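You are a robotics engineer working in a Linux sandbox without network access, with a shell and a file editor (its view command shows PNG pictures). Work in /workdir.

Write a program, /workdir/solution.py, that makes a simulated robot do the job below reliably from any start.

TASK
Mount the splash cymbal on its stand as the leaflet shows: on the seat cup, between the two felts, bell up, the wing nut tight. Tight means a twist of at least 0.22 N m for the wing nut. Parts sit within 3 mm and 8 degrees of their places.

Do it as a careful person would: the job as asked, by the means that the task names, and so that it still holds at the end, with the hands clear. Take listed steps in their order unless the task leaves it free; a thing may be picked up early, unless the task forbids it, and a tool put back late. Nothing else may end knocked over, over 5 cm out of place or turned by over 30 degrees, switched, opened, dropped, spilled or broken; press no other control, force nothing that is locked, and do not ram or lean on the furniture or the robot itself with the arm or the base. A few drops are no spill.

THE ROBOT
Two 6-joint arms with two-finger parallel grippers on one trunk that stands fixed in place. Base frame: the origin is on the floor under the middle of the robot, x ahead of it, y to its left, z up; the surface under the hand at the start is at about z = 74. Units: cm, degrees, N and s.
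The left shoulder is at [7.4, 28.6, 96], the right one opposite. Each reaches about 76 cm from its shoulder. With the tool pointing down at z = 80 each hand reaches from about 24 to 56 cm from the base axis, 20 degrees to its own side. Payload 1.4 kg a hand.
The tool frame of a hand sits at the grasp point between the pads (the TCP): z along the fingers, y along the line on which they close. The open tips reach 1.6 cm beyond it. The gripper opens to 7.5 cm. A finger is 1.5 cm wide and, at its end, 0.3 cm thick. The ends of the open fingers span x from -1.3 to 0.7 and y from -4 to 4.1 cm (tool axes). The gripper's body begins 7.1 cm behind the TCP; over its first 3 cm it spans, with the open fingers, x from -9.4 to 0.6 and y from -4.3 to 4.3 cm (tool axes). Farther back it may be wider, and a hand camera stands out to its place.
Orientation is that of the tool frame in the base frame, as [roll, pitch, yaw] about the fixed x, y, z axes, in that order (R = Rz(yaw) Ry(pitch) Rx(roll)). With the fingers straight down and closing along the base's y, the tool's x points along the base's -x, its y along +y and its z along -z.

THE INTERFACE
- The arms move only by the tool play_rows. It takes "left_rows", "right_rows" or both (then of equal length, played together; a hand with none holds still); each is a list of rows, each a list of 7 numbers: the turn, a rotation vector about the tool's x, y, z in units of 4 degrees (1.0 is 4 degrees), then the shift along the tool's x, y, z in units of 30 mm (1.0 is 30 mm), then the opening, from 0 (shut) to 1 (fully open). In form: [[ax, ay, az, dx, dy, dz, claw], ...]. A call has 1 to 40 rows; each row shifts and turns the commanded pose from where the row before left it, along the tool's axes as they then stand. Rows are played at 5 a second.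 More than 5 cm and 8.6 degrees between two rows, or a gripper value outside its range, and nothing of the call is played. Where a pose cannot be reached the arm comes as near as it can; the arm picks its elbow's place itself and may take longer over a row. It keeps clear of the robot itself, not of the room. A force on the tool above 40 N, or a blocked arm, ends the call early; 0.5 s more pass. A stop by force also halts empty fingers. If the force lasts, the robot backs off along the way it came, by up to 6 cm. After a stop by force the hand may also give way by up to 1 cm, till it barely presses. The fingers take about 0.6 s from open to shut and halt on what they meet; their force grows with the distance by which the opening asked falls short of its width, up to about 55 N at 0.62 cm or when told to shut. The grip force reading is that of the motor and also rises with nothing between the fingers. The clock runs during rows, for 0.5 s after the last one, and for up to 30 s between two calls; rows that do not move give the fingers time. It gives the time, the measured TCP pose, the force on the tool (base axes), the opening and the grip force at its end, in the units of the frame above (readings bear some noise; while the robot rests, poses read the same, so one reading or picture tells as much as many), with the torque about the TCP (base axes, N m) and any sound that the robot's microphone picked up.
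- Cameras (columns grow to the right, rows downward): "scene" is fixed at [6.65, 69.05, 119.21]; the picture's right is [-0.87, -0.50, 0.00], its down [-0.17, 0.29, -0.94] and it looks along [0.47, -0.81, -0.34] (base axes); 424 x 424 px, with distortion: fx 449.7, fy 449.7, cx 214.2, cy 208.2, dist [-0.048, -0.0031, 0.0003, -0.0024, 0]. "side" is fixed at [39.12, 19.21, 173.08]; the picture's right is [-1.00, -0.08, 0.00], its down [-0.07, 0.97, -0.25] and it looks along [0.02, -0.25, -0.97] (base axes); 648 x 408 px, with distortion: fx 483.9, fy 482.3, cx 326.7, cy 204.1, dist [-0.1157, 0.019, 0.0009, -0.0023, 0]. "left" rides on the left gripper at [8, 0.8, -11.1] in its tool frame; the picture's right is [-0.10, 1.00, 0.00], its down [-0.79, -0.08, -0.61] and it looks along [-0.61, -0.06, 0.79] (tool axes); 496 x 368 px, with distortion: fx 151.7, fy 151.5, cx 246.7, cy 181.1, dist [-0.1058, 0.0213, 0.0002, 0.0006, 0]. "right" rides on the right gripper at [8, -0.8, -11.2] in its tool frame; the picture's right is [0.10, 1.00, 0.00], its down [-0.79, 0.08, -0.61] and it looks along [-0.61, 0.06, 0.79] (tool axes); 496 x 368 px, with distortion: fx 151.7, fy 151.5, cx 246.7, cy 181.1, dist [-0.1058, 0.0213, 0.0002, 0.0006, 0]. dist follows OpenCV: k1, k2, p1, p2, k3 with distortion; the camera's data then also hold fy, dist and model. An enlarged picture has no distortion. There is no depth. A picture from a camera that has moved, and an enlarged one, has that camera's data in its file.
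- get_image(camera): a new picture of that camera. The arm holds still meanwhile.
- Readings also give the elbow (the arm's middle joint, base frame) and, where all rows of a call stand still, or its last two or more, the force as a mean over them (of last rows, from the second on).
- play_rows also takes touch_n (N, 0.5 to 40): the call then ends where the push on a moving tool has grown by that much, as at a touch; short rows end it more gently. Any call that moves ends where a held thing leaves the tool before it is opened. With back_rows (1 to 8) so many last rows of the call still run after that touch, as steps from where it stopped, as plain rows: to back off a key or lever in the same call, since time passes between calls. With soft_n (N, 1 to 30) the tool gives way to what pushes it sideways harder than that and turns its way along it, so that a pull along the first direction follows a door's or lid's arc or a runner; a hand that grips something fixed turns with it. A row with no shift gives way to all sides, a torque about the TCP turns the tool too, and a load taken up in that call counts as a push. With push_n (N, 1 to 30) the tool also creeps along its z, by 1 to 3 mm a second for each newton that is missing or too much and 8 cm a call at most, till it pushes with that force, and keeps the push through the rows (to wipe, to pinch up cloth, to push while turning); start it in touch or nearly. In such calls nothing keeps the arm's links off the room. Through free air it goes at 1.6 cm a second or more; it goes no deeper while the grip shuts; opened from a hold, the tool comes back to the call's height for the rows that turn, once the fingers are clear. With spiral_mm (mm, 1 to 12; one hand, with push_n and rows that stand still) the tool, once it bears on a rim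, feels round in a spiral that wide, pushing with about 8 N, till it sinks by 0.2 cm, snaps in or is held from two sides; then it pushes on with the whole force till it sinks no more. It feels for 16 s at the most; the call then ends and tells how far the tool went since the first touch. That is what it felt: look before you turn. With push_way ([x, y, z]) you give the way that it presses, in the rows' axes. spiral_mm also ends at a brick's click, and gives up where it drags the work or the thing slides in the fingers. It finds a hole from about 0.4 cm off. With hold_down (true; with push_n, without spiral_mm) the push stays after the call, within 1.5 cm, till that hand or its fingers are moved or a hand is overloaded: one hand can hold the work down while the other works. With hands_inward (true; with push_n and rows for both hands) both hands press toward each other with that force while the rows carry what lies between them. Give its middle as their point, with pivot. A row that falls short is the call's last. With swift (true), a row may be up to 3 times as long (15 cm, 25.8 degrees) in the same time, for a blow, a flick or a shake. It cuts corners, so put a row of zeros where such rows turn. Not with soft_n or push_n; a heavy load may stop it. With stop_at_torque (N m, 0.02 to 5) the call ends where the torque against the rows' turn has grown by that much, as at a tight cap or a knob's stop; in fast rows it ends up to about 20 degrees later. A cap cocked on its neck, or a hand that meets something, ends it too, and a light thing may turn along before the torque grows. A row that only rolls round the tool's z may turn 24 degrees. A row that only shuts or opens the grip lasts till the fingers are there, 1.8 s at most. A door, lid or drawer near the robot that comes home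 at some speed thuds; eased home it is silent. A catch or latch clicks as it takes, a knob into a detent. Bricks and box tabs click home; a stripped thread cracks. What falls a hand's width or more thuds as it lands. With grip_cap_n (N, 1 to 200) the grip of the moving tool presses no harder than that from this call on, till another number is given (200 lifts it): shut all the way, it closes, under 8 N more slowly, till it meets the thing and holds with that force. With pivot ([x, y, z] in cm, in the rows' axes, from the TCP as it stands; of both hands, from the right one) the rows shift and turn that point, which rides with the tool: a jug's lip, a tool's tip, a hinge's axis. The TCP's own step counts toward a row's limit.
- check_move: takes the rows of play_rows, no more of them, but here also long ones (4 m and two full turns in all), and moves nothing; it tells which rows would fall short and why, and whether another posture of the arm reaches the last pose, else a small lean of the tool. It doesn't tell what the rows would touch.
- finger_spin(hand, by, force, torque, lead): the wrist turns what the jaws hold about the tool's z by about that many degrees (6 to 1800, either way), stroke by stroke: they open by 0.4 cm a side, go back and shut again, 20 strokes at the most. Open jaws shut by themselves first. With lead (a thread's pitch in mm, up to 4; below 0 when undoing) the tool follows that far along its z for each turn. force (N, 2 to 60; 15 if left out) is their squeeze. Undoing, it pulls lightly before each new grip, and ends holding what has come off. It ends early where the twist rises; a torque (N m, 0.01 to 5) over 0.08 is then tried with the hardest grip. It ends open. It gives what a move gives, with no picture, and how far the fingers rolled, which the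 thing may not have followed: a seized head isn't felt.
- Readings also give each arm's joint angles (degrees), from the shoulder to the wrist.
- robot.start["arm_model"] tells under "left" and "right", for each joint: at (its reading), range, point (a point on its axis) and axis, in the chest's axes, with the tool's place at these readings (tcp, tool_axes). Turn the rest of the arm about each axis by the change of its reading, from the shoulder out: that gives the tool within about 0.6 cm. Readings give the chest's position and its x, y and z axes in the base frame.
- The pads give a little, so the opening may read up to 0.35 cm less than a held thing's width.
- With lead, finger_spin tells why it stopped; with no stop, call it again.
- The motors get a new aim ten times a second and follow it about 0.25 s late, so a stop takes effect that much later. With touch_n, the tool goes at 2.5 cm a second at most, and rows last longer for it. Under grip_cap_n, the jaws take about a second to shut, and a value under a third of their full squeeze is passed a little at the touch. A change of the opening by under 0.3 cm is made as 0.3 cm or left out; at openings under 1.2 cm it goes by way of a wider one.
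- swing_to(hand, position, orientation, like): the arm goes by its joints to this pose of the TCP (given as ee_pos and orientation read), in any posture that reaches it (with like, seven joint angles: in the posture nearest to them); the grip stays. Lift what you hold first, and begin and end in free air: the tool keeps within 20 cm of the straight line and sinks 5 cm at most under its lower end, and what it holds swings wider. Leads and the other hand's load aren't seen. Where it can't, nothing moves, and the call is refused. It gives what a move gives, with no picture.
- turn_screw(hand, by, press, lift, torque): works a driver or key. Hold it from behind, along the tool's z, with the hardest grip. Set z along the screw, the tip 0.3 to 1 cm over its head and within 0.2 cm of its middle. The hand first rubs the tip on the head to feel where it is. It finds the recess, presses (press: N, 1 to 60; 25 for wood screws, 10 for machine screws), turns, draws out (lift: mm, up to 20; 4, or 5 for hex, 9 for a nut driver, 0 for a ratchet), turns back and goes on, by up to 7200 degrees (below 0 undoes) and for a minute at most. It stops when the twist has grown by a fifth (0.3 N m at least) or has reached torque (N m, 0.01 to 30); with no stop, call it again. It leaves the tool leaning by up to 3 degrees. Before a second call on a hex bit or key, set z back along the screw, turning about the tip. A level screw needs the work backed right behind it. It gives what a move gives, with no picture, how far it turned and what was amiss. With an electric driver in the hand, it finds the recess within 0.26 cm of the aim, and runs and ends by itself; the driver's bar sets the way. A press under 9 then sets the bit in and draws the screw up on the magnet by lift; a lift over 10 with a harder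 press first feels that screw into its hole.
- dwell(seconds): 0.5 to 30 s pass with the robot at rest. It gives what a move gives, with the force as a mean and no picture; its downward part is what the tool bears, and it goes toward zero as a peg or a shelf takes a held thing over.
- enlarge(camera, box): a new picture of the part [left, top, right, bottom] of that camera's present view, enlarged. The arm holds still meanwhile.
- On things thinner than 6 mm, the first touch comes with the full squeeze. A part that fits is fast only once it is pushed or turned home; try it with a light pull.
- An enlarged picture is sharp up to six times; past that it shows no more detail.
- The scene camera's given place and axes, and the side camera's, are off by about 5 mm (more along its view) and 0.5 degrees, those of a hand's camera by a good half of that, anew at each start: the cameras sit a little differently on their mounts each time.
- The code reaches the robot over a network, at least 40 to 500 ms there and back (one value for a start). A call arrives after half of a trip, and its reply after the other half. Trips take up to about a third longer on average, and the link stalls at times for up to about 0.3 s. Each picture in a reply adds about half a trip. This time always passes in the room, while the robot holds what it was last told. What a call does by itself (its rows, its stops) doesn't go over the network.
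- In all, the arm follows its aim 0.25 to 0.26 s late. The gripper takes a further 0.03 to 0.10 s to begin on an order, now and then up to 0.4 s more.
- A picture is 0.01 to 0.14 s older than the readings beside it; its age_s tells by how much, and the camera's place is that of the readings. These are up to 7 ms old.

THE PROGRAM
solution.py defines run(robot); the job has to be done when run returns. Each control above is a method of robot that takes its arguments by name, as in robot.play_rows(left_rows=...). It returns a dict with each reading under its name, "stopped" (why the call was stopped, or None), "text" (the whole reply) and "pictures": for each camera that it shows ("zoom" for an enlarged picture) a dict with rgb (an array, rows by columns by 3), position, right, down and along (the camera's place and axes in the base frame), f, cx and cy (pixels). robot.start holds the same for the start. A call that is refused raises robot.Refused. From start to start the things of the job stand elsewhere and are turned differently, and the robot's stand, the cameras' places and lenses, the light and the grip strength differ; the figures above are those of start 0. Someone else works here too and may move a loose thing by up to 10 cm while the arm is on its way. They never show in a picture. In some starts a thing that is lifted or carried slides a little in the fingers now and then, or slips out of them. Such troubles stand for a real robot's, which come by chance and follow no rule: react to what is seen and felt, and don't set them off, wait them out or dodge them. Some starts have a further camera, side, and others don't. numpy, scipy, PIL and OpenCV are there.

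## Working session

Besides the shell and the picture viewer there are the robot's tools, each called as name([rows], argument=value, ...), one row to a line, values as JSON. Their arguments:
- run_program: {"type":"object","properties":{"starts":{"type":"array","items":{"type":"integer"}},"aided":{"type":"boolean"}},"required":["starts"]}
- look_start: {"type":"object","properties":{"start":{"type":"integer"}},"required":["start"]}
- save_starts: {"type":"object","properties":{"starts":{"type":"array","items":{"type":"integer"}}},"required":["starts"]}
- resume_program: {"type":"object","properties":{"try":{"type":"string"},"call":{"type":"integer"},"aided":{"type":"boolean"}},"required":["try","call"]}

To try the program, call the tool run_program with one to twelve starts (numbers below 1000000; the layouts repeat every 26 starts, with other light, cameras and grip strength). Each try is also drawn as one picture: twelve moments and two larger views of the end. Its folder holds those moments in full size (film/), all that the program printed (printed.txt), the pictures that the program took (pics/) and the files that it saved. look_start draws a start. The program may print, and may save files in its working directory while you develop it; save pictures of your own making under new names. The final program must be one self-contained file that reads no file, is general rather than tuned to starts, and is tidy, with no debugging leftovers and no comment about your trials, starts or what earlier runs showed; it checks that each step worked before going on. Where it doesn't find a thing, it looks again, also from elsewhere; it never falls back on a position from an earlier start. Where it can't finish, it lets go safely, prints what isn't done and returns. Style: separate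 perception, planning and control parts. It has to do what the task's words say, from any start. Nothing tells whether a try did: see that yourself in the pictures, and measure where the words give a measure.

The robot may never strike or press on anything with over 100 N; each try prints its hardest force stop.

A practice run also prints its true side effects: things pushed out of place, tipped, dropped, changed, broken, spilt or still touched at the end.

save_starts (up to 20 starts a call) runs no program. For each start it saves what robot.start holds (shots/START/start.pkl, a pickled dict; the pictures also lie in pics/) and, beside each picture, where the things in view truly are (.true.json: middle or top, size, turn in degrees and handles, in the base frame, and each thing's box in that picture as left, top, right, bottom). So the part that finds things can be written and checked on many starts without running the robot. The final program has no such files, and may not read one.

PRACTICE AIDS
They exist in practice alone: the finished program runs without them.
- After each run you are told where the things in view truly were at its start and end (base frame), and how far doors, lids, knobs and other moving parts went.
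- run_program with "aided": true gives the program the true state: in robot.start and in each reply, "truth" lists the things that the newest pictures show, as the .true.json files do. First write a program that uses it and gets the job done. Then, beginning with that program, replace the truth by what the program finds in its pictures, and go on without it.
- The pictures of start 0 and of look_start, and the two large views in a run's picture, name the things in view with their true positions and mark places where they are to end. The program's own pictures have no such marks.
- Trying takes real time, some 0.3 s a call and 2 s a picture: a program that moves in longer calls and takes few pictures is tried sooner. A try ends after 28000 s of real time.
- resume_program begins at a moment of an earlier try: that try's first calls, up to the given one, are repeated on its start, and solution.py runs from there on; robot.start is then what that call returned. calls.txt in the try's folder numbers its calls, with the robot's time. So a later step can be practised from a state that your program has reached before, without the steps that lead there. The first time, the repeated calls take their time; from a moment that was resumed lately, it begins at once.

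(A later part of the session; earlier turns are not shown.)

```bash
cd /workdir && cat src/a_geometry.py src/b_shapes.py src/c_fitting.py
```

```text
"""Mount a splash cymbal on its stand: seat cup, felt, cymbal, felt, wing nut.

Perception fits the outlines of known shapes to the hand cameras' pictures, planning picks
hand poses and routes that are reachable and clear, control moves the soft arms and does the
steps. Lengths are in cm. Azimuths, leans and tilts are in degrees, rotation vectors and
joint angles in radians.
"""
from itertools import product
from typing import NamedTuple

import cv2
import numpy as np
from scipy.ndimage import binary_erosion, gaussian_filter, gaussian_filter1d, maximum_filter, maximum_filter1d
from scipy.spatial import ConvexHull, KDTree
from scipy.spatial.transform import Rotation


# ======================================================================================
# Geometry
# ======================================================================================

UP = np.array([0.0, 0.0, 1.0])


def length(v):
    return np.linalg.norm(v, axis=-1)


def unit(v):
    return v / (length(v)[..., None] + 1e-12)


def turn(vector):
    return Rotation.from_rotvec(vector).as_matrix()


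def turn_of(matrix):
    return Rotation.from_matrix(matrix).as_rotvec()


def turn_between(a, b):
    """The shortest rotation that takes the unit vector a to b."""
    axis = np.cross(a, b)
    return turn(unit(axis) * np.arctan2(length(axis), a @ b))


def yawed(degrees):
    return turn(UP * np.radians(degrees))


def bearing(v):
    return np.degrees(np.arctan2(v[1], v[0]))


def wrapped(degrees, period=360):
    return (degrees + period / 2) % period - period / 2


def leaning(azimuth, lean, roll=0.0):
    """Tool axes with the fingers leaning from straight down toward an azimuth."""
    return Rotation.from_euler("ZYZ", [azimuth, 180 - lean, roll], degrees=True).as_matrix()


def spread(shift, degrees):
    """Standard deviations of a pose: three shifts and three turns."""
    return np.r_[np.broadcast_to(shift, 3), np.radians(np.broadcast_to(degrees, 3))] + 1e-6


def circle(radius, height, count):
    angles = np.linspace(0, 2 * np.pi, count, endpoint=False)
    return np.c_[radius * np.cos(angles), radius * np.sin(angles), np.full(count, height)]


class Pose:
    """A position p and axes R."""

    def __init__(self, p=(0, 0, 0), R=np.eye(3)):
        self.p, self.R = np.array(p, float), np.array(R, float)

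    def __matmul__(self, other):
        return Pose(self.out(other.p), self.R @ other.R)

    def inv(self):
        return Pose(-self.p @ self.R, self.R.T)

    def out(self, x):
        return np.asarray(x) @ self.R.T + self.p

    def into(self, x):
        return (np.asarray(x) - self.p) @ self.R

    def shifted(self, d):
        return Pose(self.p + d, self.R)

    def moved(self, d):
        return Pose(self.p + d[:3], turn(d[3:]) @ self.R)

    def turned(self, R, centre):
        return Pose(centre + R @ (self.p - centre), R @ self.R)

    def minus(self, other):
        return np.r_[self.p - other.p, turn_of(self.R @ other.R.T)]

    def tilt(self):
        return np.degrees(np.arccos(np.clip(self.R[2, 2], -1, 1)))


# ======================================================================================
# Shapes
# ======================================================================================
# A contour is a list of pieces (points, tangents, outward directions, look). The look names
# the colour step across the outline; "edge" stands for any step.

class Lathe:
    """A solid of revolution; its profile runs (radius, height) with the solid on its left."""

    def __init__(self, profile, looks, creases=()):
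        self.profile, self.looks, self.creases = np.array(profile, float), looks, creases
        step = np.diff(self.profile, axis=0)
        self.normals = unit(np.c_[step[:, 1], -step[:, 0]])
        rings = [ring for a, b in zip(self.profile, self.profile[1:])
                 for ring in np.linspace(a, b, int(length(b - a) / 1.5) + 1, endpoint=False)]
        self.points = np.vstack([circle(r, h, int(5 * r) + 4) for r, h in rings])

    def contour(self, eye, spacing):
        return [*self.rims(eye, spacing), *self.flanks(eye, spacing)]

    def rims(self, eye, spacing):
        for i, (r, h) in enumerate(self.profile[1:-1], 1):
            (a, b), (c, d) = self.normals[i - 1:i + 1]
            if self.looks[i] is None or a * d - b * c <= 0:
                continue
            radial = circle(1, 0, int(np.clip(2 * np.pi * r / spacing, 12, 160)))
            x, tangent = r * radial + h * UP, np.cross(UP, radial)
            below, above = a * radial + b * UP, c * radial + d * UP
            sees_below, sees_above = ((n * (eye - x)).sum(1) > 0 for n in (below, above))
            rim, crease = sees_below != sees_above, sees_below & sees_above & (i in self.creases)
            yield x[rim], tangent[rim], (below + above)[rim], self.looks[i]
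            yield x[crease], tangent[crease], (below - above)[crease], "edge"

    def flanks(self, eye, spacing):
        for (r0, h0), (r1, h1), (a, b), look in zip(self.profile, self.profile[1:], self.normals, self.looks):
            if a < 0.3 or look is None:
                continue
            cos = (r0 - b / a * (eye[2] - h0)) / max(length(eye[:2]), 1e-6)
            for side in (1, -1) if abs(cos) < 1 else ():
                radial = yawed(bearing(eye) + side * np.degrees(np.arccos(cos)))[:, 0]
                yield straight(r0 * radial + h0 * UP, r1 * radial + h1 * UP, a * radial + b * UP, look, spacing)

    def hides(self, eye, x):
        d = x - eye
        far = 1 - 0.12 / length(d)
        rise = np.where(abs(d[:, 2]) < 1e-9, 1e-9, d[:, 2])
        hit = np.zeros(len(x), bool)
        for (r0, h0), (r1, h1) in zip(self.profile, self.profile[1:]):
            if h0 == h1:
                t = (h0 - eye[2]) / rise
                r = length(eye[:2] + t[:, None] * d[:, :2])
                hit |= (t > 0) & (t < far) & (r > min(r0, r1)) & (r < max(r0, r1))
                continue
            slope = (r1 - r0) / (h1 - h0)
            r_eye = r0 + slope * (eye[2] - h0)
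            a = (d[:, :2] ** 2).sum(1) - (slope * rise) ** 2
            b = d[:, :2] @ eye[:2] - r_eye * slope * rise
            disc = b * b - a * (eye[:2] @ eye[:2] - r_eye ** 2)
            cuts = disc > 1e-3 * a * a / (d * d).sum(1)
            for sign in (1, -1):
                t = (-b + sign * np.sqrt(np.maximum(disc, 0))) / (a + 1e-12)
                z = eye[2] + t * rise
                hit |= cuts & (t > 0) & (t < far) & (z > min(h0, h1)) & (z < max(h0, h1))
        return hit


class Hull:
    """A convex body."""

    def __init__(self, points):
        self.points = np.array(points, float)
        planes = np.unique(ConvexHull(self.points).equations.round(6), axis=0)
        self.normals, self.offsets = planes[:, :3], -planes[:, 3]

    def hides(self, eye, x):
        rate = (x - eye) @ self.normals.T
        t = (self.offsets - 0.01 - self.normals @ eye) / np.where(abs(rate) < 1e-9, 1e-9, rate)
        return np.where(rate < 0, t, 0).max(1) < np.where(rate >= 0, t, 1).min(1)

    def distance(self, x):
        return (x @ self.normals.T - self.offsets).max(-1)


class Plate(Hull):
    """A convex outline in the x-z plane, drawn out along y."""

    def __init__(self, outline, half):
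        super().__init__([(x, y, z) for y in (-half, half) for x, z in outline])
        on_face = abs(self.points @ self.normals.T - self.offsets) < 1e-4
        self.edges = [(self.points[a], self.points[b], np.flatnonzero(on_face[a] & on_face[b]))
                      for a in range(len(on_face)) for b in range(a) if (on_face[a] & on_face[b]).sum() == 2]

    def contour(self, eye, spacing):
        facing = self.normals @ eye > self.offsets
        return [straight(a, b, self.normals[f] + self.normals[g] * (1 if facing[f] != facing[g] else -1),
                         "edge", spacing) for a, b, (f, g) in self.edges if facing[f] or facing[g]]


class Wire:
    """A bare outline; side tells on which side of it, as it is seen, the body lies."""

    def __init__(self, points, side, look, spacing=0.0):
        self.points, self.side, self.look, self.spacing = np.array(points, float), side, look, spacing

    def contour(self, eye, spacing):
        return [straight(a, b, self.side * unit(np.cross(b - a, eye - a)), self.look, max(spacing, self.spacing))
                for a, b in zip(self.points, self.points[1:])]

    def hides(self, eye, x):
        return np.zeros(len(x), bool)


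def straight(a, b, outward, look, spacing):
    count = int(length(b - a) / spacing)
    s = (np.arange(count)[:, None] + 0.5) / max(count, 1)
    return a + s * (b - a), 0 * s + unit(b - a), 0 * s + outward, look


def block(xs, ys, zs):
    return list(product(xs, ys, zs))


class Thing:
    """Solids at a pose; a soft thing is scaled along its own axes."""

    def __init__(self, solids, pose=Pose()):
        self.solids, self.pose, self.scale = solids, pose, np.ones(3)

    def local(self, x):
        return self.pose.into(x) / self.scale

    def points(self):
        return self.pose.out(np.vstack([solid.points for solid in self.solids]))

    def hides(self, eye, x):
        eye, x = self.local(eye), self.local(x)
        return np.any([solid.hides(eye, x) for solid in self.solids], axis=0)


class Grip(NamedTuple):
    """A way of holding a part."""
    hold: float  # height of the point on the part's axis at which it is aimed
    opening: float
    squeeze: float
    widths: tuple  # least and most opening when it holds
    pad: tuple = (0, 0, 1)  # the point aimed at, in the tool frame
    depth: float = 0.0  # how far below the rod's top it brings the hole; none if it does not serve for mounting
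    dip: float = 0.0  # tilt with which the part goes on the rod, to spare the wrist


class Kind(NamedTuple):
    """What a part looks like and how it is handled; heights count from its lower face."""
    name: str
    solids: list
    look: str
    radius: float
    height: float
    tint: tuple = (0.1, 0.12)  # how much redder than green, and greener than blue it is
    rests: tuple = ((0, 0),)  # tilt and roll of each way in which it can lie
    steady: float = 0.0  # the tilt from which it safely falls upright
    grip: Grip = None  # for taking it where it stands
    by_faces: Grip = None  # for taking it where it has fallen over
    hole: float = 0.0  # height at which the rod enters
    leans: tuple = (32, 39, 25, 45, 18, 50)  # the first is the best
    roll: float = 0.0  # of the left hand


class Part(Thing):
    def __init__(self, kind, seat=None):
        super().__init__(kind.solids)
        self.kind, self.seat, self.grip = kind, seat, kind.grip
        self.known = self.handled = self.mounted = False
        self.origin = None  # where it was last found lying

    @property
    def middle(self):
        return self.pose.out(UP * self.kind.height / 2)

    @property
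    def hole(self):
        return self.pose.out(UP * self.kind.hole)

    @property
    def hold(self):
        return self.pose.out(UP * self.grip.hold)

    def outward(self, x):
        """The direction from the part's axis to a point."""
        return self.pose.R @ unit(self.pose.into(x) * [1, 1, 0])

    def gripped(self, hand):
        """The pose that the part takes when the fingers shut on it."""
        pose, closing, axis = self.pose, hand.R[:, 1], self.pose.R[:, 2]
        flat = turn_between(axis, closing * np.sign(closing @ axis))
        if self.kind is CYMBAL:
            slope = turn(flat @ np.cross(self.outward(hand.p), axis) * np.radians(CYMBAL_SLOPE))
            pose = pose.turned(slope @ flat, pose.p + CYMBAL.radius * self.outward(hand.p))
        elif self.grip is self.kind.by_faces:
            pose = pose.turned(flat, self.hold)
        elif self.grip in (CUP.grip, FELT.grip):
            across = unit(np.cross(closing, axis))
            pose = pose.turned(np.c_[across, closing, np.cross(across, closing)] @ pose.R.T, self.hold)
        return pose.shifted(closing * (closing @ (hand.p - pose.out(UP * self.grip.hold))))


BOARD_Z, BOARD_THICKNESS, BOARD_HALF = 74.9, 0.9, np.array([10.64, 27.62])
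COLLAR_TOP, ROD_TOP, PEG_HEIGHT = 12.2, 16.9, 4.8
CYMBAL_SLOPE, BELL_WIDTH = 8.0, 5.8
LEAFLET_GAP = 16.0  # the leaflet leans back from this far behind the board's middle
HUB_RADIUS = 0.945
WING = [(0.9, 0.3), (2, 0.78), (2.27, 1.93), (1.62, 2.37), (0.8, 1.38)]
FOOT_TOP = [(1, 1.8, 5.94), (2.7, 1.6, 1.145)]  # radii, heights
CYMBAL_TOP = [(2, 2.7, 7.6), (1.33, 0.72, 0.15)]

BOARD = [Wire([(*(BOARD_HALF * s), 0) for s in ((1, -1), (1, 1), (-1, 1), (-1, -1), (1, -1))], 1, "grey", 0.3)]
PEG = [Lathe([(0, 0), (1.5, 0), (1.5, 6), (0.45, 6), (0.45, 6.8), (0, 6.8)], [None] * 6)]
STAND = Kind(
    "stand",
    [Lathe([(0, 0.1), (5.97, 0.15), (5.94, 1.145), (1.8, 1.6), (1, 2.7), (0.795, 2.7), (0.795, 11.32),
            (1.137, 11.32), (1.137, COLLAR_TOP), (0.4, COLLAR_TOP), (0.4, 16.8), (0.3, ROD_TOP), (0, ROD_TOP)],
           [None, "dark", "dark", None, None] + ["edge"] * 7, creases=(8,))],
    "dark", radius=6.0, height=1.6)
CUP = Kind(
    "seat cup",
    [Lathe([(0.45, 0), (1.888, 0.02), (1.888, 0.89), (0.595, 0.89), (0.595, 3.585), (0.45, 3.585), (0.45, 0)],
           ["dark"] * 5 + [None])],
    "dark", radius=1.9, height=3.585, rests=((0, 0), (90, 0), (115.6, 0)), steady=45,
    grip=Grip(2.5, 4.4, 30, (0.8, 1.5), depth=4.5), by_faces=Grip(0.45, 2.6, 30, (0.5, 1.2), (0, 0, 2.5)))
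FELT = Kind(
    "felt",
    [Lathe([(0.72, 0), (1.785, 0), (1.785, 1.19), (0.72, 1.19), (0.72, 0)], ["red"] * 3 + ["edge"], creases=(2, 3))],
    "red", radius=1.785, height=1.19, tint=(0.6, 0.08), rests=((0, 0), (90, 0)), steady=45,
    grip=Grip(0.9, 6.0, 4, (2.3, 3.7), depth=1.6), by_faces=Grip(0.6, 2.8, 4, (0.5, 1.4), (0, 0, 2)))
CYMBAL = Kind(
    "cymbal",
    [Lathe([(0.68, 1.2), (1.95, 1.2), (2.65, 0.62), (7.57, 0), (7.6, 0.15), (2.7, 0.72), (2, 1.33), (0.68, 1.33),
            (0.68, 1.2)], [None] * 3 + ["brass"] * 2 + [None, None, "edge"])],
    "brass", radius=7.6, height=1.33, tint=(0.33, 0.68), rests=((0, 0), (180, 0)), hole=1.2, leans=(85,), roll=-90,
    grip=Grip(1.24, 4.4, 200, (0.06, 0.6), (6.28, 0, 0), depth=2.6, dip=5),
    by_faces=Grip(1.24, 4.4, 200, (0.06, 1.4), (0, 0, 7.6), depth=2.0, dip=15))
CYMBAL_HOLE = [Lathe([(1.5, 1.33), (0.68, 1.33), (0.68, 1.2), (1.5, 1.2)], ["brass"] * 4)]
OVERTURNED = Pose(0.15 * UP, np.diag([1, -1, -1]))  # leaves the cymbal's rim where it is
NUT = Kind(
    "wing nut",
    [Lathe([(0.43, 0), (HUB_RADIUS, 0), (HUB_RADIUS, 1.37), (0.43, 1.37), (0.43, 0)], ["edge"] * 4, creases=(2, 3)),
     Plate(WING, 0.2), Plate([(-x, z) for x, z in WING], 0.2)],
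    "edge", radius=2.27, height=2.37, rests=((0, 0), (90, 18), (90, -18), (125, 0)), steady=30,
    grip=Grip(1.55, 6.5, 25, (4.15, 4.8), depth=0.3), by_faces=Grip(0.68, 2.8, 25, (1.0, 2.1), (0, 0, 1.65)))
ANYHOW = Grip(0.65, 6.2, 10, (0.3, 5), (0, 0, 1.6))  # for taking a small part out of an awkward place
STACK = [(CUP, COLLAR_TOP), (FELT, 13.09), (CYMBAL, 13.09), (FELT, 14.45), (NUT, 15.9)]  # heights on the stand

FINGER_OUTLINE = np.array([(-3.48, 0, -2.2), (-0.6, 0, 1.53), (0.54, 0, 1.55), (0.6, 0.27, 1.6), (0.6, 0.76, -1.15),
                           (0.6, 1.36, -2.6)])
FINGER_SECTIONS = [(1.65, -0.65, 0.33), (-6, -8.6, 2.4), (-7.1, -9.6, 2.4)]  # z, back, thickness
HAND_BODY = [Hull(block((-9.4, 0.7), (-5, 5), (-10.5, -7.1))), Hull(block((-7.6, -1.2), (-3.2, 3.2), (-24, -10)))]
HAND_CAMERA = Hull(block((0, 9.3), (-3, 3), (-15, -10.2)) + block([10.8], (-3, 3), (-15, -12)))
LINK_RADIUS = 4.5
HAND_BALLS = [(-4.4, 0, -10), (7.5, 0, -13), (-2, 0, -3)]  # the hand as balls of that radius
TRUNK = Hull(block((-15, 15.8), (-45, 45), (0, 100)))  # with the shoulders


def finger_wires(width):
    return [Wire((FINGER_OUTLINE + [0, width / 2, 0]) * [1, side, 1], -side, "dark") for side in (1, -1)]


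def hand_solids(width):
    fingers = [[point for z, back, thickness in FINGER_SECTIONS
                for point in block((back, 0.68), side * (width / 2 + np.array([-0.03, thickness])), [z])]
               for side in (1, -1)]
    return HAND_BODY + [Hull(finger) for finger in fingers]

# ======================================================================================
# Perception: fitting outlines to pictures
# ======================================================================================

RANDOM = np.random.default_rng(0)
LOOKS = {  # how the log colour steps on the way out of a body
    "grey": np.array([0.5, 0.5, -1]),
    "brass": np.array([-0.5, -0.5, 1]),
    "dark": np.ones(3) / 3,
    "red": np.array([-1.0, 1, 0]),
}


def log_colour(rgb):
    return np.log(rgb + np.float32(14))


def camera_pose(picture):
    axes = np.array([picture["right"], picture["down"], picture["along"]], float).T
    return Pose(picture["position"], turn(turn_of(axes)))


class View:
    """A picture from a camera that is mounted on a thing."""

    def __init__(self, picture, carrier, mount):
        self.rgb = np.asarray(picture["rgb"], np.float32)
        self.carrier, self.mount = carrier, mount
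        self.f = np.array([picture["f"], picture.get("fy", picture["f"])])
        self.centre = np.array([picture["cx"], picture["cy"]])
        self.dist = np.array(picture.get("dist", np.zeros(5)), float)
        self.size = np.array(self.rgb.shape[1::-1])

    @property
    def pose(self):
        return self.carrier.pose @ self.mount

    def project(self, x):
        q = self.pose.into(x)
        u, v = (q[..., i] / np.maximum(q[..., 2], 1e-3) for i in (0, 1))
        k1, k2, p1, p2, k3 = self.dist
        r2 = np.minimum(u * u + v * v, 25)
        gain = 1 + r2 * (k1 + r2 * (k2 + r2 * k3))
        bent = [u * gain + 2 * p1 * u * v + p2 * (r2 + 2 * u * u), v * gain + p1 * (r2 + 2 * v * v) + 2 * p2 * u * v]
        return np.stack(bent, -1) * self.f + self.centre

    def shows(self, x, cover):
        """Which of the points are in the picture and not behind one of the covering things."""
        uv = self.project(x)
        seen = ((uv > 2) & (uv < self.size - 3)).all(-1)
        for thing in cover:
            seen[seen] = ~thing.hides(self.pose.p, x[seen])
        return seen

    def sample(self, uv):
        uv = uv.astype(np.float32)
        return cv2.remap(self.rgb, uv[..., 0], uv[..., 1], cv2.INTER_LINEAR, borderMode=cv2.BORDER_REPLICATE)


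class Trace:
    """The visible contour of one thing in one view, with the picture's edges across it."""

    def __init__(self, view, thing, cover=()):
        self.view, self.thing = view, thing
        eye = view.pose.p
        spacing = 3.5 * max(length(thing.pose.p - eye), 8) / view.f[0]
        pieces = [piece for solid in thing.solids for piece in solid.contour(thing.local(eye), spacing)]
        x, tangent, outward = (np.vstack([piece[i] for piece in pieces]) for i in range(3))
        x, tangent, outward = thing.pose.out(x * thing.scale), tangent @ thing.pose.R.T, outward @ thing.pose.R.T
        keep = view.shows(x + 0.02 * unit(outward), [thing, *cover])
        self.x, self.uv = x[keep], view.project(x[keep])
        self.looks = np.concatenate([np.full(len(piece[0]), piece[3]) for piece in pieces])[keep]
        slope = np.stack([(view.project(self.x + 1e-3 * e) - self.uv) / 1e-3 for e in np.eye(3)], -1)
        self.along = unit(np.einsum("nij,nj->ni", slope, tangent[keep]))
        self.across = self.along[:, ::-1] * [1, -1]
        self.across[np.einsum("ni,nij,nj->n", self.across, slope, outward[keep]) < 0] *= -1
        self.slope = np.einsum("ni,nij->nj", self.across, slope)
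        self.good = np.zeros(len(self.x), bool)

    def jacobian(self, body):
        """Pixels across the contour for each shift and turn of a body."""
        sign = (body is self.thing) - (body is self.view.carrier)
        return sign * np.c_[self.slope, np.cross(self.x - body.pose.p, self.slope)]

    def colours(self, offsets):
        """Colours at offsets across the contour, smoothed along it."""
        uv = self.uv[:, None] + offsets[..., None] * self.across[:, None]
        span = np.clip(self.view.f[0] / 220, 1.2, 3.6)
        return np.mean([self.view.sample(uv + k * self.along[:, None]) for k in np.linspace(-span, span, 5)], axis=0)

    def tint(self):
        """How much redder than green, and greener than blue, the thing is just inside its contour."""
        return -np.diff(np.median(log_colour(self.colours(np.array([-3.0])))[:, 0], axis=0))

    def response(self, reach):
        """Edge strength at the offsets -reach..reach, in half pixels."""
        c = log_colour(self.colours(np.arange(-2 * reach - 3, 2 * reach + 4) / 2))
        step = (c[:, 6:] + c[:, 5:-1] + c[:, 4:-2] - c[:, 2:-4] - c[:, 1:-5] - c[:, :-6]) / 3
        strength = np.sqrt((step ** 2).mean(2))
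        for look, weights in LOOKS.items():
            strength[self.looks == look] = np.maximum(step[self.looks == look] @ weights, 0)
        return strength

    def edges(self, reach):
        """The offset of the likeliest edge at each point, and how far it can be trusted."""
        strength = self.response(reach + 2)
        offsets = np.arange(strength.shape[1]) / 2 - reach - 2
        strength *= (strength >= maximum_filter1d(strength, 5, axis=1)) & (abs(offsets) <= reach)
        best = (np.sqrt(strength) * np.exp(-(offsets / reach) ** 2)).argmax(1)
        offset, peak = offsets[best], strength[np.arange(len(best)), best]
        for _ in range(2):
            light = self.colours(offset[:, None] + np.linspace(-2, 2, 9)) ** 2.2
            jump = light[:, -1] - light[:, 0]
            share = np.einsum("nsc,nc->n", light - light[:, :1], jump) / ((jump ** 2).sum(1) + 1e-6)
            offset = offset + np.clip(2 - (share - 0.5) / 2, -0.6, 0.6)
        return offset, np.clip((peak - 0.02) / 0.12, 0, 1)


def search(body, sigma, traces, count=600):
    """Move a body to where its contours lie best on edges, within about 2.5 sigma; gives a score."""
    traces = [trace for trace in traces if len(trace.x)]
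    if not traces:
        return 0.0
    J = np.vstack([trace.jacobian(body) for trace in traces]) * sigma
    reach = int(np.clip(2.5 * np.percentile(length(J), 90), 4, 70))
    strength = np.vstack([trace.response(reach) for trace in traces])
    strength = strength / (strength + 0.15)
    strength = np.pad(strength - 0.7 * gaussian_filter1d(strength, 16, axis=1), ((0, 0), (1, 1)))
    pool, scale = np.zeros((1, 6)), 1.1
    for width in np.geomspace(max(reach / 7, 1), 0.7, 7):
        soft = gaussian_filter1d(maximum_filter1d(strength, int(2 * width) * 2 + 1, axis=1), width, axis=1)
        soft[:, [0, -1]] = 0
        first = len(pool) == 1
        scatter = np.linalg.inv(np.eye(6) / scale ** 2 + (0 if first else J.T @ J / len(J) / (2 * width) ** 2))
        parents = pool[RANDOM.integers(len(pool), size=3 * count if first else count)]
        pool = np.vstack([pool, parents + RANDOM.normal(size=parents.shape) @ np.linalg.cholesky(scatter).T])
        columns = np.clip(np.rint(2 * (pool @ J.T + reach)).astype(int) + 1, 0, soft.shape[1] - 1)
        score = soft[np.arange(len(J)), columns].mean(1) - 0.003 * (pool ** 2).sum(1)
        pool, scale = pool[np.argsort(-score)[:30]], scale * 0.7
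    body.pose = body.pose.moved(pool[0] * sigma)
    return score.max()


def refine(priors, make_traces, reaches=(5, 3, 2)):
    """Robust least squares over the poses of several bodies, given as {body: (pose, sigma)}."""
    stiffness = np.concatenate([sigma for _, sigma in priors.values()]) ** -2.0
    for reach in reaches:
        traces = [trace for trace in make_traces() if len(trace.x)]
        if not traces:
            return [], np.diag(1 / stiffness)
        J = np.vstack([np.hstack([trace.jacobian(body) for body in priors]) for trace in traces])
        offset, trust = (np.concatenate(column) for column in zip(*[trace.edges(reach) for trace in traces]))
        strain = np.concatenate([body.pose.minus(pose) for body, (pose, _) in priors.items()])
        step = np.zeros(len(strain))
        for width in np.geomspace(reach, max(reach / 3, 0.8), 6):
            weight = trust / (1 + ((offset - J @ step) / width) ** 2) ** 2
            information = J.T @ (weight[:, None] * J) + np.diag(stiffness)
            step = np.linalg.solve(information, J.T @ (weight * offset) - stiffness * strain)
        for body, change in zip(priors, step.reshape(-1, 6)):
            body.pose = body.pose.moved(change)
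    good = (abs(offset - J @ step) < 1.2) & (trust > 0.25)
    for trace, share in zip(traces, np.split(good, np.cumsum([len(trace.x) for trace in traces]))):
        trace.good = share
    return traces, np.linalg.inv(information)


def agreement(traces, thing=None):
    """The share of an outline that lies on edges; a short outline counts for less."""
    good = [trace.good for trace in traces if thing in (None, trace.thing)]
    return sum(g.sum() for g in good) / max(sum(len(g) for g in good), 40)
```

```bash
cd /workdir && cat src/d_scene.py
```

```text
# ======================================================================================
# Perception: the scene
# ======================================================================================

GLIMPSED, SEEN, SURE = 0.35, 0.5, 0.65  # levels of agreement between an outline and the picture


def wide_view(arm):
    return View(arm.robot.get_image(camera=arm.side)["pictures"][arm.side], arm.hand, arm.mount)


def enlarged_view(arm, wide, middle, half_width):
    half = wide.size * np.clip(half_width / wide.size[0], 1 / 12, 1 / 2)
    middle = np.clip(middle, half, wide.size - half)
    box = [float(v) for v in (*(middle - half), *(middle + half))]
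    return View(arm.robot.enlarge(camera=arm.side, box=box)["pictures"]["zoom"], arm.hand, arm.mount)


def close_view(arm, wide, point, radius):
    """An enlarged picture of a ball round a point."""
    rim = wide.project(point + circle(radius, 0, 4) @ wide.pose.R.T)
    middle = wide.project(point)
    return enlarged_view(arm, wide, middle, (abs(rim - middle).max(0) * wide.size[0] / wide.size).max())


def calibrate_camera(arm, wide):
    """Find where the hand's camera truly sits, from the outline of the open fingers."""
    view = enlarged_view(arm, wide, wide.project(arm.pose.out([-1, 0, 0])), wide.size[0] / 8)
    camera, fingers = Thing([], arm.mount), Thing(finger_wires(arm.OPENING))
    view.carrier, view.mount = camera, Pose()
    sigma = spread(0.25, 0.3)
    search(camera, sigma, [Trace(view, fingers)])
    traces, _ = refine({camera: (arm.mount, sigma)}, lambda: [Trace(view, fingers)], (6, 3, 2))
    if agreement(traces) >= SEEN:
        arm.mount = wide.mount = camera.pose
        arm.calibrated = True


def plan_view(view, xs, ys, z, cover):
    """A picture laid out on a level plane: the cells' places, their colours, which are seen."""
    cells = np.stack(np.meshgrid(xs, ys, [z], indexing="ij"), -1)[:, :, 0]
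    return cells, view.sample(view.project(cells)), view.shows(cells, cover)


def blobs(image, size):
    """High where an image has a round bright patch, low along lines."""
    a, b, c = (-gaussian_filter(image, size, order) * size ** 2 for order in ((2, 0), (1, 1), (0, 2)))
    return (a + c) / 2 - np.hypot((a - c) / 2, b)


def board_in(view):
    """Roughly where a view puts the grey board."""
    cells, colours, seen = plan_view(view, np.arange(15, 80), np.arange(-60, 61), BOARD_Z, [view.carrier])
    grey = -log_colour(colours) @ LOOKS["grey"]
    grey = np.clip(grey - np.median(grey[seen]) - 0.15, -0.15, 0.15) * seen
    offsets = np.stack(np.mgrid[-32:33, -32:33], -1)
    fits = []
    for yaw in range(-90, 90, 4):
        beyond = (abs(offsets @ yawed(yaw)[:2, :2]) - BOARD_HALF).max(-1)
        template = (beyond < 4) * np.where(beyond < 0, 1.0, -1.0)
        score = cv2.filter2D(grey, -1, template, borderType=cv2.BORDER_CONSTANT)
        fits.append((score.max(), yaw, score.argmax()))
    _, yaw, cell = max(fits)
    return Pose(cells.reshape(-1, 3)[cell], yawed(yaw))


def turned_round(kind, tilt, roll):
    """Axes with a tilt and a roll, at azimuths all round."""
    R = Rotation.from_euler("XZ", [tilt, roll], degrees=True).as_matrix()
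    count = 9 if kind is NUT and tilt % 180 == 0 else int(17.5 * np.sin(np.radians(tilt))) + 1
    return [yawed(yaw) @ R for yaw in np.linspace(0, 360 if tilt % 180 else 180, count, endpoint=False)]


def resting_axes(kind):
    return [turned_round(kind, tilt, roll) for tilt, roll in kind.rests]


def leaning_axes(kind):
    tilts, rolls = range(20, 100 if kind is FELT else 180, 20), range(0, 180, 30 if kind is NUT else 180)
    return [[R for tilt, roll in product(tilts, rolls) for R in turned_round(kind, tilt, roll)]]


def along_sight(eye, x, z):
    """Where the lines of sight through some points meet a level."""
    return eye + (x - eye) * (z - eye[2]) / (x[..., 2:] - eye[2])


class Scene:
    """What is known of the things; the board is the reference for every other pose."""

    def __init__(self, arms):
        self.arms = arms
        self.board, self.stand = Thing(BOARD), Part(STAND)
        self.parts = [Part(kind, seat) for kind, seat in STACK]
        self.cymbal, self.peg = self.parts[2], Thing(PEG)

    def bodies(self):
        return [part for part in (self.stand, *self.parts) if part.known]

    def obstacles(self, apart):
        """Points on all things but one."""
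        return np.vstack([thing.points() for thing in (self.peg, *self.bodies()) if thing is not apart])

    def cover(self, thing):
        return [other for other in self.bodies() + [arm.hand for arm in self.arms] if other is not thing]

    def other(self, arm):
        return self.arms[arm is self.arms[0]]

    def landmarks(self):
        return [self.board, self.stand] if self.stand.known else [self.board]

    def on_rod(self, height):
        return self.stand.pose.p + height * UP

    def beyond_board(self, x):
        return (abs(self.board.pose.into(x)[..., :2]) - BOARD_HALF).max(-1)

    def ground(self, x):
        """The height of what lies below some points: table, board, the stand's foot or the mounted cymbal."""
        level = BOARD_Z - BOARD_THICKNESS * (self.beyond_board(x) > 0.4)
        for part, (radii, heights), there in ((self.stand, FOOT_TOP, self.stand.known),
                                              (self.cymbal, CYMBAL_TOP, self.cymbal.mounted)):
            r, z = length((x - part.pose.p)[..., :2]), part.pose.p[2]
            level = np.where(there & (r < radii[-1]) & (x[..., 2] > z), z + np.interp(r, radii, heights), level)
        return level

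    def under_cymbal(self, part):
        offset = part.middle - self.cymbal.pose.p
        return self.cymbal.mounted and offset[2] < 0 and length(offset[:2]) < CYMBAL.radius + 5

    def traces(self, views, things):
        return [Trace(view, thing, self.cover(thing)) for view in views for thing in things]

    def find_board(self, views):
        """Place the board, and both hands against it, from a wide view of each hand."""
        priors = {arm.hand: (arm.pose, arm.bias.sigma()) for arm in self.arms}
        apparent = [board_in(view) for view in views]
        self.board.pose = apparent[0]
        for view, pose in zip(views, apparent):
            view.carrier.pose = self.board.pose @ pose.inv() @ view.carrier.pose
            for sigma in spread(1.5, 2.0), spread(0.7, 1.0), spread(0.3, 0.4):
                search(view.carrier, sigma, self.traces([view], [self.board]))
        priors[self.board] = (self.board.pose, spread([8, 8, 0], [0, 0, 20]))
        traces, _ = refine(priors, lambda: self.traces(views, [self.board]), (5, 5, 3, 3, 2))
        found = all(agreement([t for t in traces if t.view is view]) >= SEEN for view in views)
        for arm in self.arms:
            seen, arm.hand.pose = arm.pose, priors[arm.hand][0]
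            if found:
                arm.observe(seen, np.diag(spread(0.1, 0.15) ** 2))
        return found

    def look(self, arm):
        """A wide picture, with the hand's pose corrected by the board and the stand."""
        wide = wide_view(arm)
        guess, stand, doubt = arm.pose, self.stand.pose, np.hypot(arm.bias.sigma(), spread(0.1, 0.15))
        for sigma in doubt, 2.5 * doubt:
            search(arm.hand, sigma, self.traces([wide], self.landmarks()))
            priors = {arm.hand: (guess, 2 * sigma), self.stand: (stand, spread([0.08, 0.08, 0], 0))}
            traces, covariance = refine(priors, lambda: self.traces([wide], self.landmarks()))
            seen, arm.hand.pose = arm.pose, guess
            if agreement(traces, self.board) >= SEEN:
                break
            self.stand.pose = stand
        else:
            return wide
        arm.observe(seen, covariance[:6, :6])
        in_sight = sum(len(trace.x) for trace in traces if trace.thing is self.stand) > 40
        if in_sight and agreement(traces, self.stand) < SEEN / 2:
            self.stand.known = False
        self.restack()
        return wide

    def restack(self):
        for part in self.parts:
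            if part.mounted:
                part.pose = Pose(self.on_rod(part.pose.p[2] - BOARD_Z), part.pose.R)

    def locate(self, part, views, sigma):
        """Refine a part's pose; gives the share of its outline that the pictures bear out."""
        guess = part.pose
        search(part, sigma, self.traces(views, [part]))
        search(part, sigma / 3, self.traces(views, [part]), 200)
        traces, _ = refine({part: (guess, 2 * sigma)}, lambda: self.traces(views, [part]))
        return agreement(traces)

    def best_of(self, part, views, groups, sigma):
        """Put a part at the best of some guesses, the first group being the likeliest; gives its agreement."""
        fine = []
        for poses in groups:
            rough = []
            for part.pose in poses:
                rough.append((search(part, sigma, self.traces(views, [part]), 100 + 600 // len(poses)), part.pose))
            handicap = 0.05 if fine else 0
            for _, part.pose in sorted(rough, key=lambda fit: -fit[0])[:min(2 + len(poses) // 25, 8)]:
                fine.append((self.locate(part, views, sigma / 2) - handicap, part.pose))
        score, part.pose = max(fine, key=lambda fit: fit[0])
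        return score

    def spots(self, part, view, floor):
        """Places over a floor where something of the part's colour and size stands out, each with a score."""
        kind, eye, cell = part.kind, view.pose.p, part.kind.radius / 7
        x, y, _ = self.board.pose.p
        xs, ys = np.arange(max(x - 26, 19), x + LEAFLET_GAP, cell), np.arange(y - 44, y + 44, cell)
        cells, colours, seen = plan_view(view, xs, ys, floor + (5.5 if kind is CYMBAL else 1.7), self.cover(part))
        behind, tones = along_sight(eye, cells, floor), log_colour(colours)
        seen &= view.shows(behind, [other for other in self.parts if other.known and not other.mounted])
        seen &= self.ground(cells) > floor - 1
        beyond = self.beyond_board(behind)
        on_board = beyond < 0
        if not seen.any():
            return []
        if kind.look in LOOKS:
            board, table = (np.median(tones[seen & region if (seen & region).any() else seen], axis=0)
                            for region in (on_board, ~on_board))
            cue = (np.where(on_board[..., None], board, table) - tones) @ LOOKS[kind.look]
        else:
            cue = 2 * length(tones - gaussian_filter(tones, (2, 2, 0)))
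            seen &= (beyond < -0.3) | (beyond > 1.5)
        score = blobs(np.maximum(cue, 0) * binary_erosion(seen, iterations=3), 4.5) * np.where(on_board, 1, 0.7)
        peaks = (score == maximum_filter(score, 13)) & (score > 0.025)
        return list(zip(score[peaks], cells[peaks]))

    def likely_spots(self, part, view):
        floors = [BOARD_Z] + [self.cymbal.pose.p[2]] * int(self.cymbal.mounted)
        ranked = sorted((spot for floor in floors for spot in self.spots(part, view, floor)), key=lambda spot: -spot[0])
        spots = [spot for _, spot in ranked[:4]]
        if part.origin is not None and view.shows(part.origin[None], self.cover(part))[0]:
            spots.insert(1, along_sight(view.pose.p, part.origin, part.origin[2] + 0.7))
        return spots

    def lying_at(self, part, R, eye, spot, raised=0.0):
        """The pose with given axes in which a part is seen at a spot and touches the ground."""
        if part.kind is STAND:
            return Pose(along_sight(eye, spot, BOARD_Z + 0.8) - 0.8 * UP)
        places = along_sight(eye, spot, spot[2] + np.arange(2.5, -6, -0.07)[:, None]) - R[:, 2] * min(
            part.kind.height / 2, 1.0)
        points = places[:, None] + Thing(part.solids, Pose(R=R)).points()
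        return Pose(places[((points[..., 2] - self.ground(points)).min(1) < raised + 0.04).argmax()], R)

    def orient(self, cymbal, view):
        """Turn the cymbal's pose over if its hole then fits better; tells whether the hole was seen."""
        poses = cymbal.pose, cymbal.pose @ OVERTURNED
        holes = [Thing(CYMBAL_HOLE, pose) for pose in poses]
        fits = [search(hole, spread(0.15, 0), [Trace(view, hole, self.cover(cymbal))], 100) for hole in holes]
        cymbal.pose = poses[np.argmax(fits)]
        return max(fits) > 0.27

    def credit(self, part, view):
        """How far a fit is believed: less where other things hide much of it, not at all if its colour is wrong."""
        trace = Trace(view, part, self.cover(part))
        if not len(trace.x) or length(trace.tint() - part.kind.tint) > 0.38:
            return 0.0
        return min(len(trace.x) / len(Trace(view, part).x) / 0.7, 1)

    def find(self, part, arm, wide):
        """Look for a part in a wide view and check the likely spots in enlarged ones.

        The poses in which it rests on level ground are tried first, then those in which it may lean on something.
        """
        kind, eye = part.kind, wide.pose.p
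        slack = 0.2 + 0.15 * kind.radius
        part.known, part.mounted, best = False, False, (0, part.pose)
        spots, views = self.likely_spots(part, wide), {}
        rounds = [(resting_axes(kind), 0, spread([slack, slack, 0.03], [1, 1, 7]), SEEN)]
        if kind is CYMBAL:
            rounds.insert(0, ([[np.eye(3)]], PEG_HEIGHT, *rounds[0][2:]))
        if kind is not STAND and self.stand.known:
            rounds.append((leaning_axes(kind), 0, spread(slack, 8), SURE))
        for (groups, raised, sigma, enough), (i, spot) in product(rounds, enumerate(spots)):
            if i not in views:
                views[i] = close_view(arm, wide, spot, 1.5 * kind.radius + 1.5)
            poses = [[self.lying_at(part, R, eye, spot, raised) for R in group] for group in groups]
            lead = self.best_of(part, [views[i]], poses, sigma) * self.credit(part, views[i]) - enough
            if lead > best[0] and (kind is not CYMBAL or raised or self.orient(part, views[i])):
                best = lead, part.pose
            if best[0] > 0.15:
                break
        part.known, part.pose = best[0] > 0, best[1]
        if part.known:
            self.note(part)
        return part.known

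    def note(self, part):
        """Draw what follows from where a part was found."""
        part.origin = part.middle
        if part.kind is CYMBAL and not part.handled and part.pose.p[2] > BOARD_Z + PEG_HEIGHT - 1:
            self.peg.pose = Pose([*part.pose.p[:2], BOARD_Z])
        if part.kind is STAND:
            part.pose = Pose([*part.pose.p[:2], BOARD_Z])
            self.restack()

    def find_on_rod(self, part, arms):
        """Look for a part that was let go on the rod, and note whether it lies on its seat."""
        R = yawed(bearing(part.pose.R[:, 0]))
        if part.kind is NUT:
            place = self.on_rod(np.clip(part.pose.p[2] - BOARD_Z, part.seat, ROD_TOP))
            groups = [[Pose(place, yawed(yaw) @ R) for yaw in yaws] for yaws in ([0], range(20, 180, 20))]
        else:
            heights = np.arange(part.seat, ROD_TOP - part.kind.hole, 0.4)
            groups = [[Pose(self.on_rod(height), R) for height in some] for some in (heights[:1], heights[1:])]
        part.pose, part.mounted = groups[0][0], False
        part.known = self.gauge(part, arms, groups) >= SEEN
        miss = part.pose.p - self.on_rod(ROD_TOP if part.kind is NUT else part.seat)
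        leeway = 2 if part.kind is NUT else 1  # a nut on its thread must never be lifted
        part.mounted = part.known and max(length(miss[:2]) / 0.6, miss[2] / 0.3, part.pose.tilt() / 8) < leeway

    def confirm(self, part, arm, wide):
        """Check from close by that a part is still where it was, and refine its pose."""
        view = close_view(arm, wide, part.middle, part.kind.radius + 2)
        level = part.pose.tilt() < 4 and abs(part.pose.p[2] - BOARD_Z) < 0.3
        sigma = spread([0.3, 0.3, 0.03], [1, 1, 5]) if level else spread(0.3, [2, 2, 5])
        part.known = self.locate(part, [view], sigma) >= SEEN
        return part.known

    def gauge(self, part, arms, groups=None):
        """Measure a part against the rod with the cameras of some hands; gives its agreement."""
        wides = [self.look(arm) for arm in arms]
        top = self.on_rod(ROD_TOP - 1)
        balls = [(part.middle, 9), (top, 2.5)] if part.kind is CYMBAL else [((part.middle + top) / 2, 3.4)]
        closes = [close_view(arm, wide, *ball) for arm, wide in zip(arms, wides) for ball in balls]
        priors = {arm.hand: (arm.pose, spread(0.15, 0.25)) for arm in arms}
        priors[self.stand] = (self.stand.pose, spread([0.05, 0.05, 0], 0))
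        groups = groups or [[part.pose]]
        for arm in arms:
            own = [view for view in closes if view.carrier is arm.hand]
            search(arm.hand, spread(0.06, 0.05), self.traces(own, [self.stand]))
        fits = []
        for sigma in spread(0.12, 2), spread(0.35, 6), spread(0.6, 12):
            fits.append((self.best_of(part, closes, groups, sigma) - 0.05 * len(fits), part.pose))
            if fits[-1][0] >= SEEN:
                break
        _, part.pose = max(fits, key=lambda fit: fit[0])
        priors[part] = (part.pose, spread(0.2, 3))
        traces, covariance = refine(
            priors, lambda: self.traces(wides, self.landmarks()) + self.traces(closes, [self.stand, part]))
        if agreement(traces, part) < GLIMPSED:
            part.pose = groups[0][0]
        gap = self.stand.pose.p - part.pose.p
        for i, arm in enumerate(arms):
            arm.observe(arm.pose, covariance[6 * i:6 * i + 6, 6 * i:6 * i + 6])
        self.stand.pose = Pose([*(part.pose.p + gap)[:2], BOARD_Z])
        self.restack()
        return agreement(traces, part)
```

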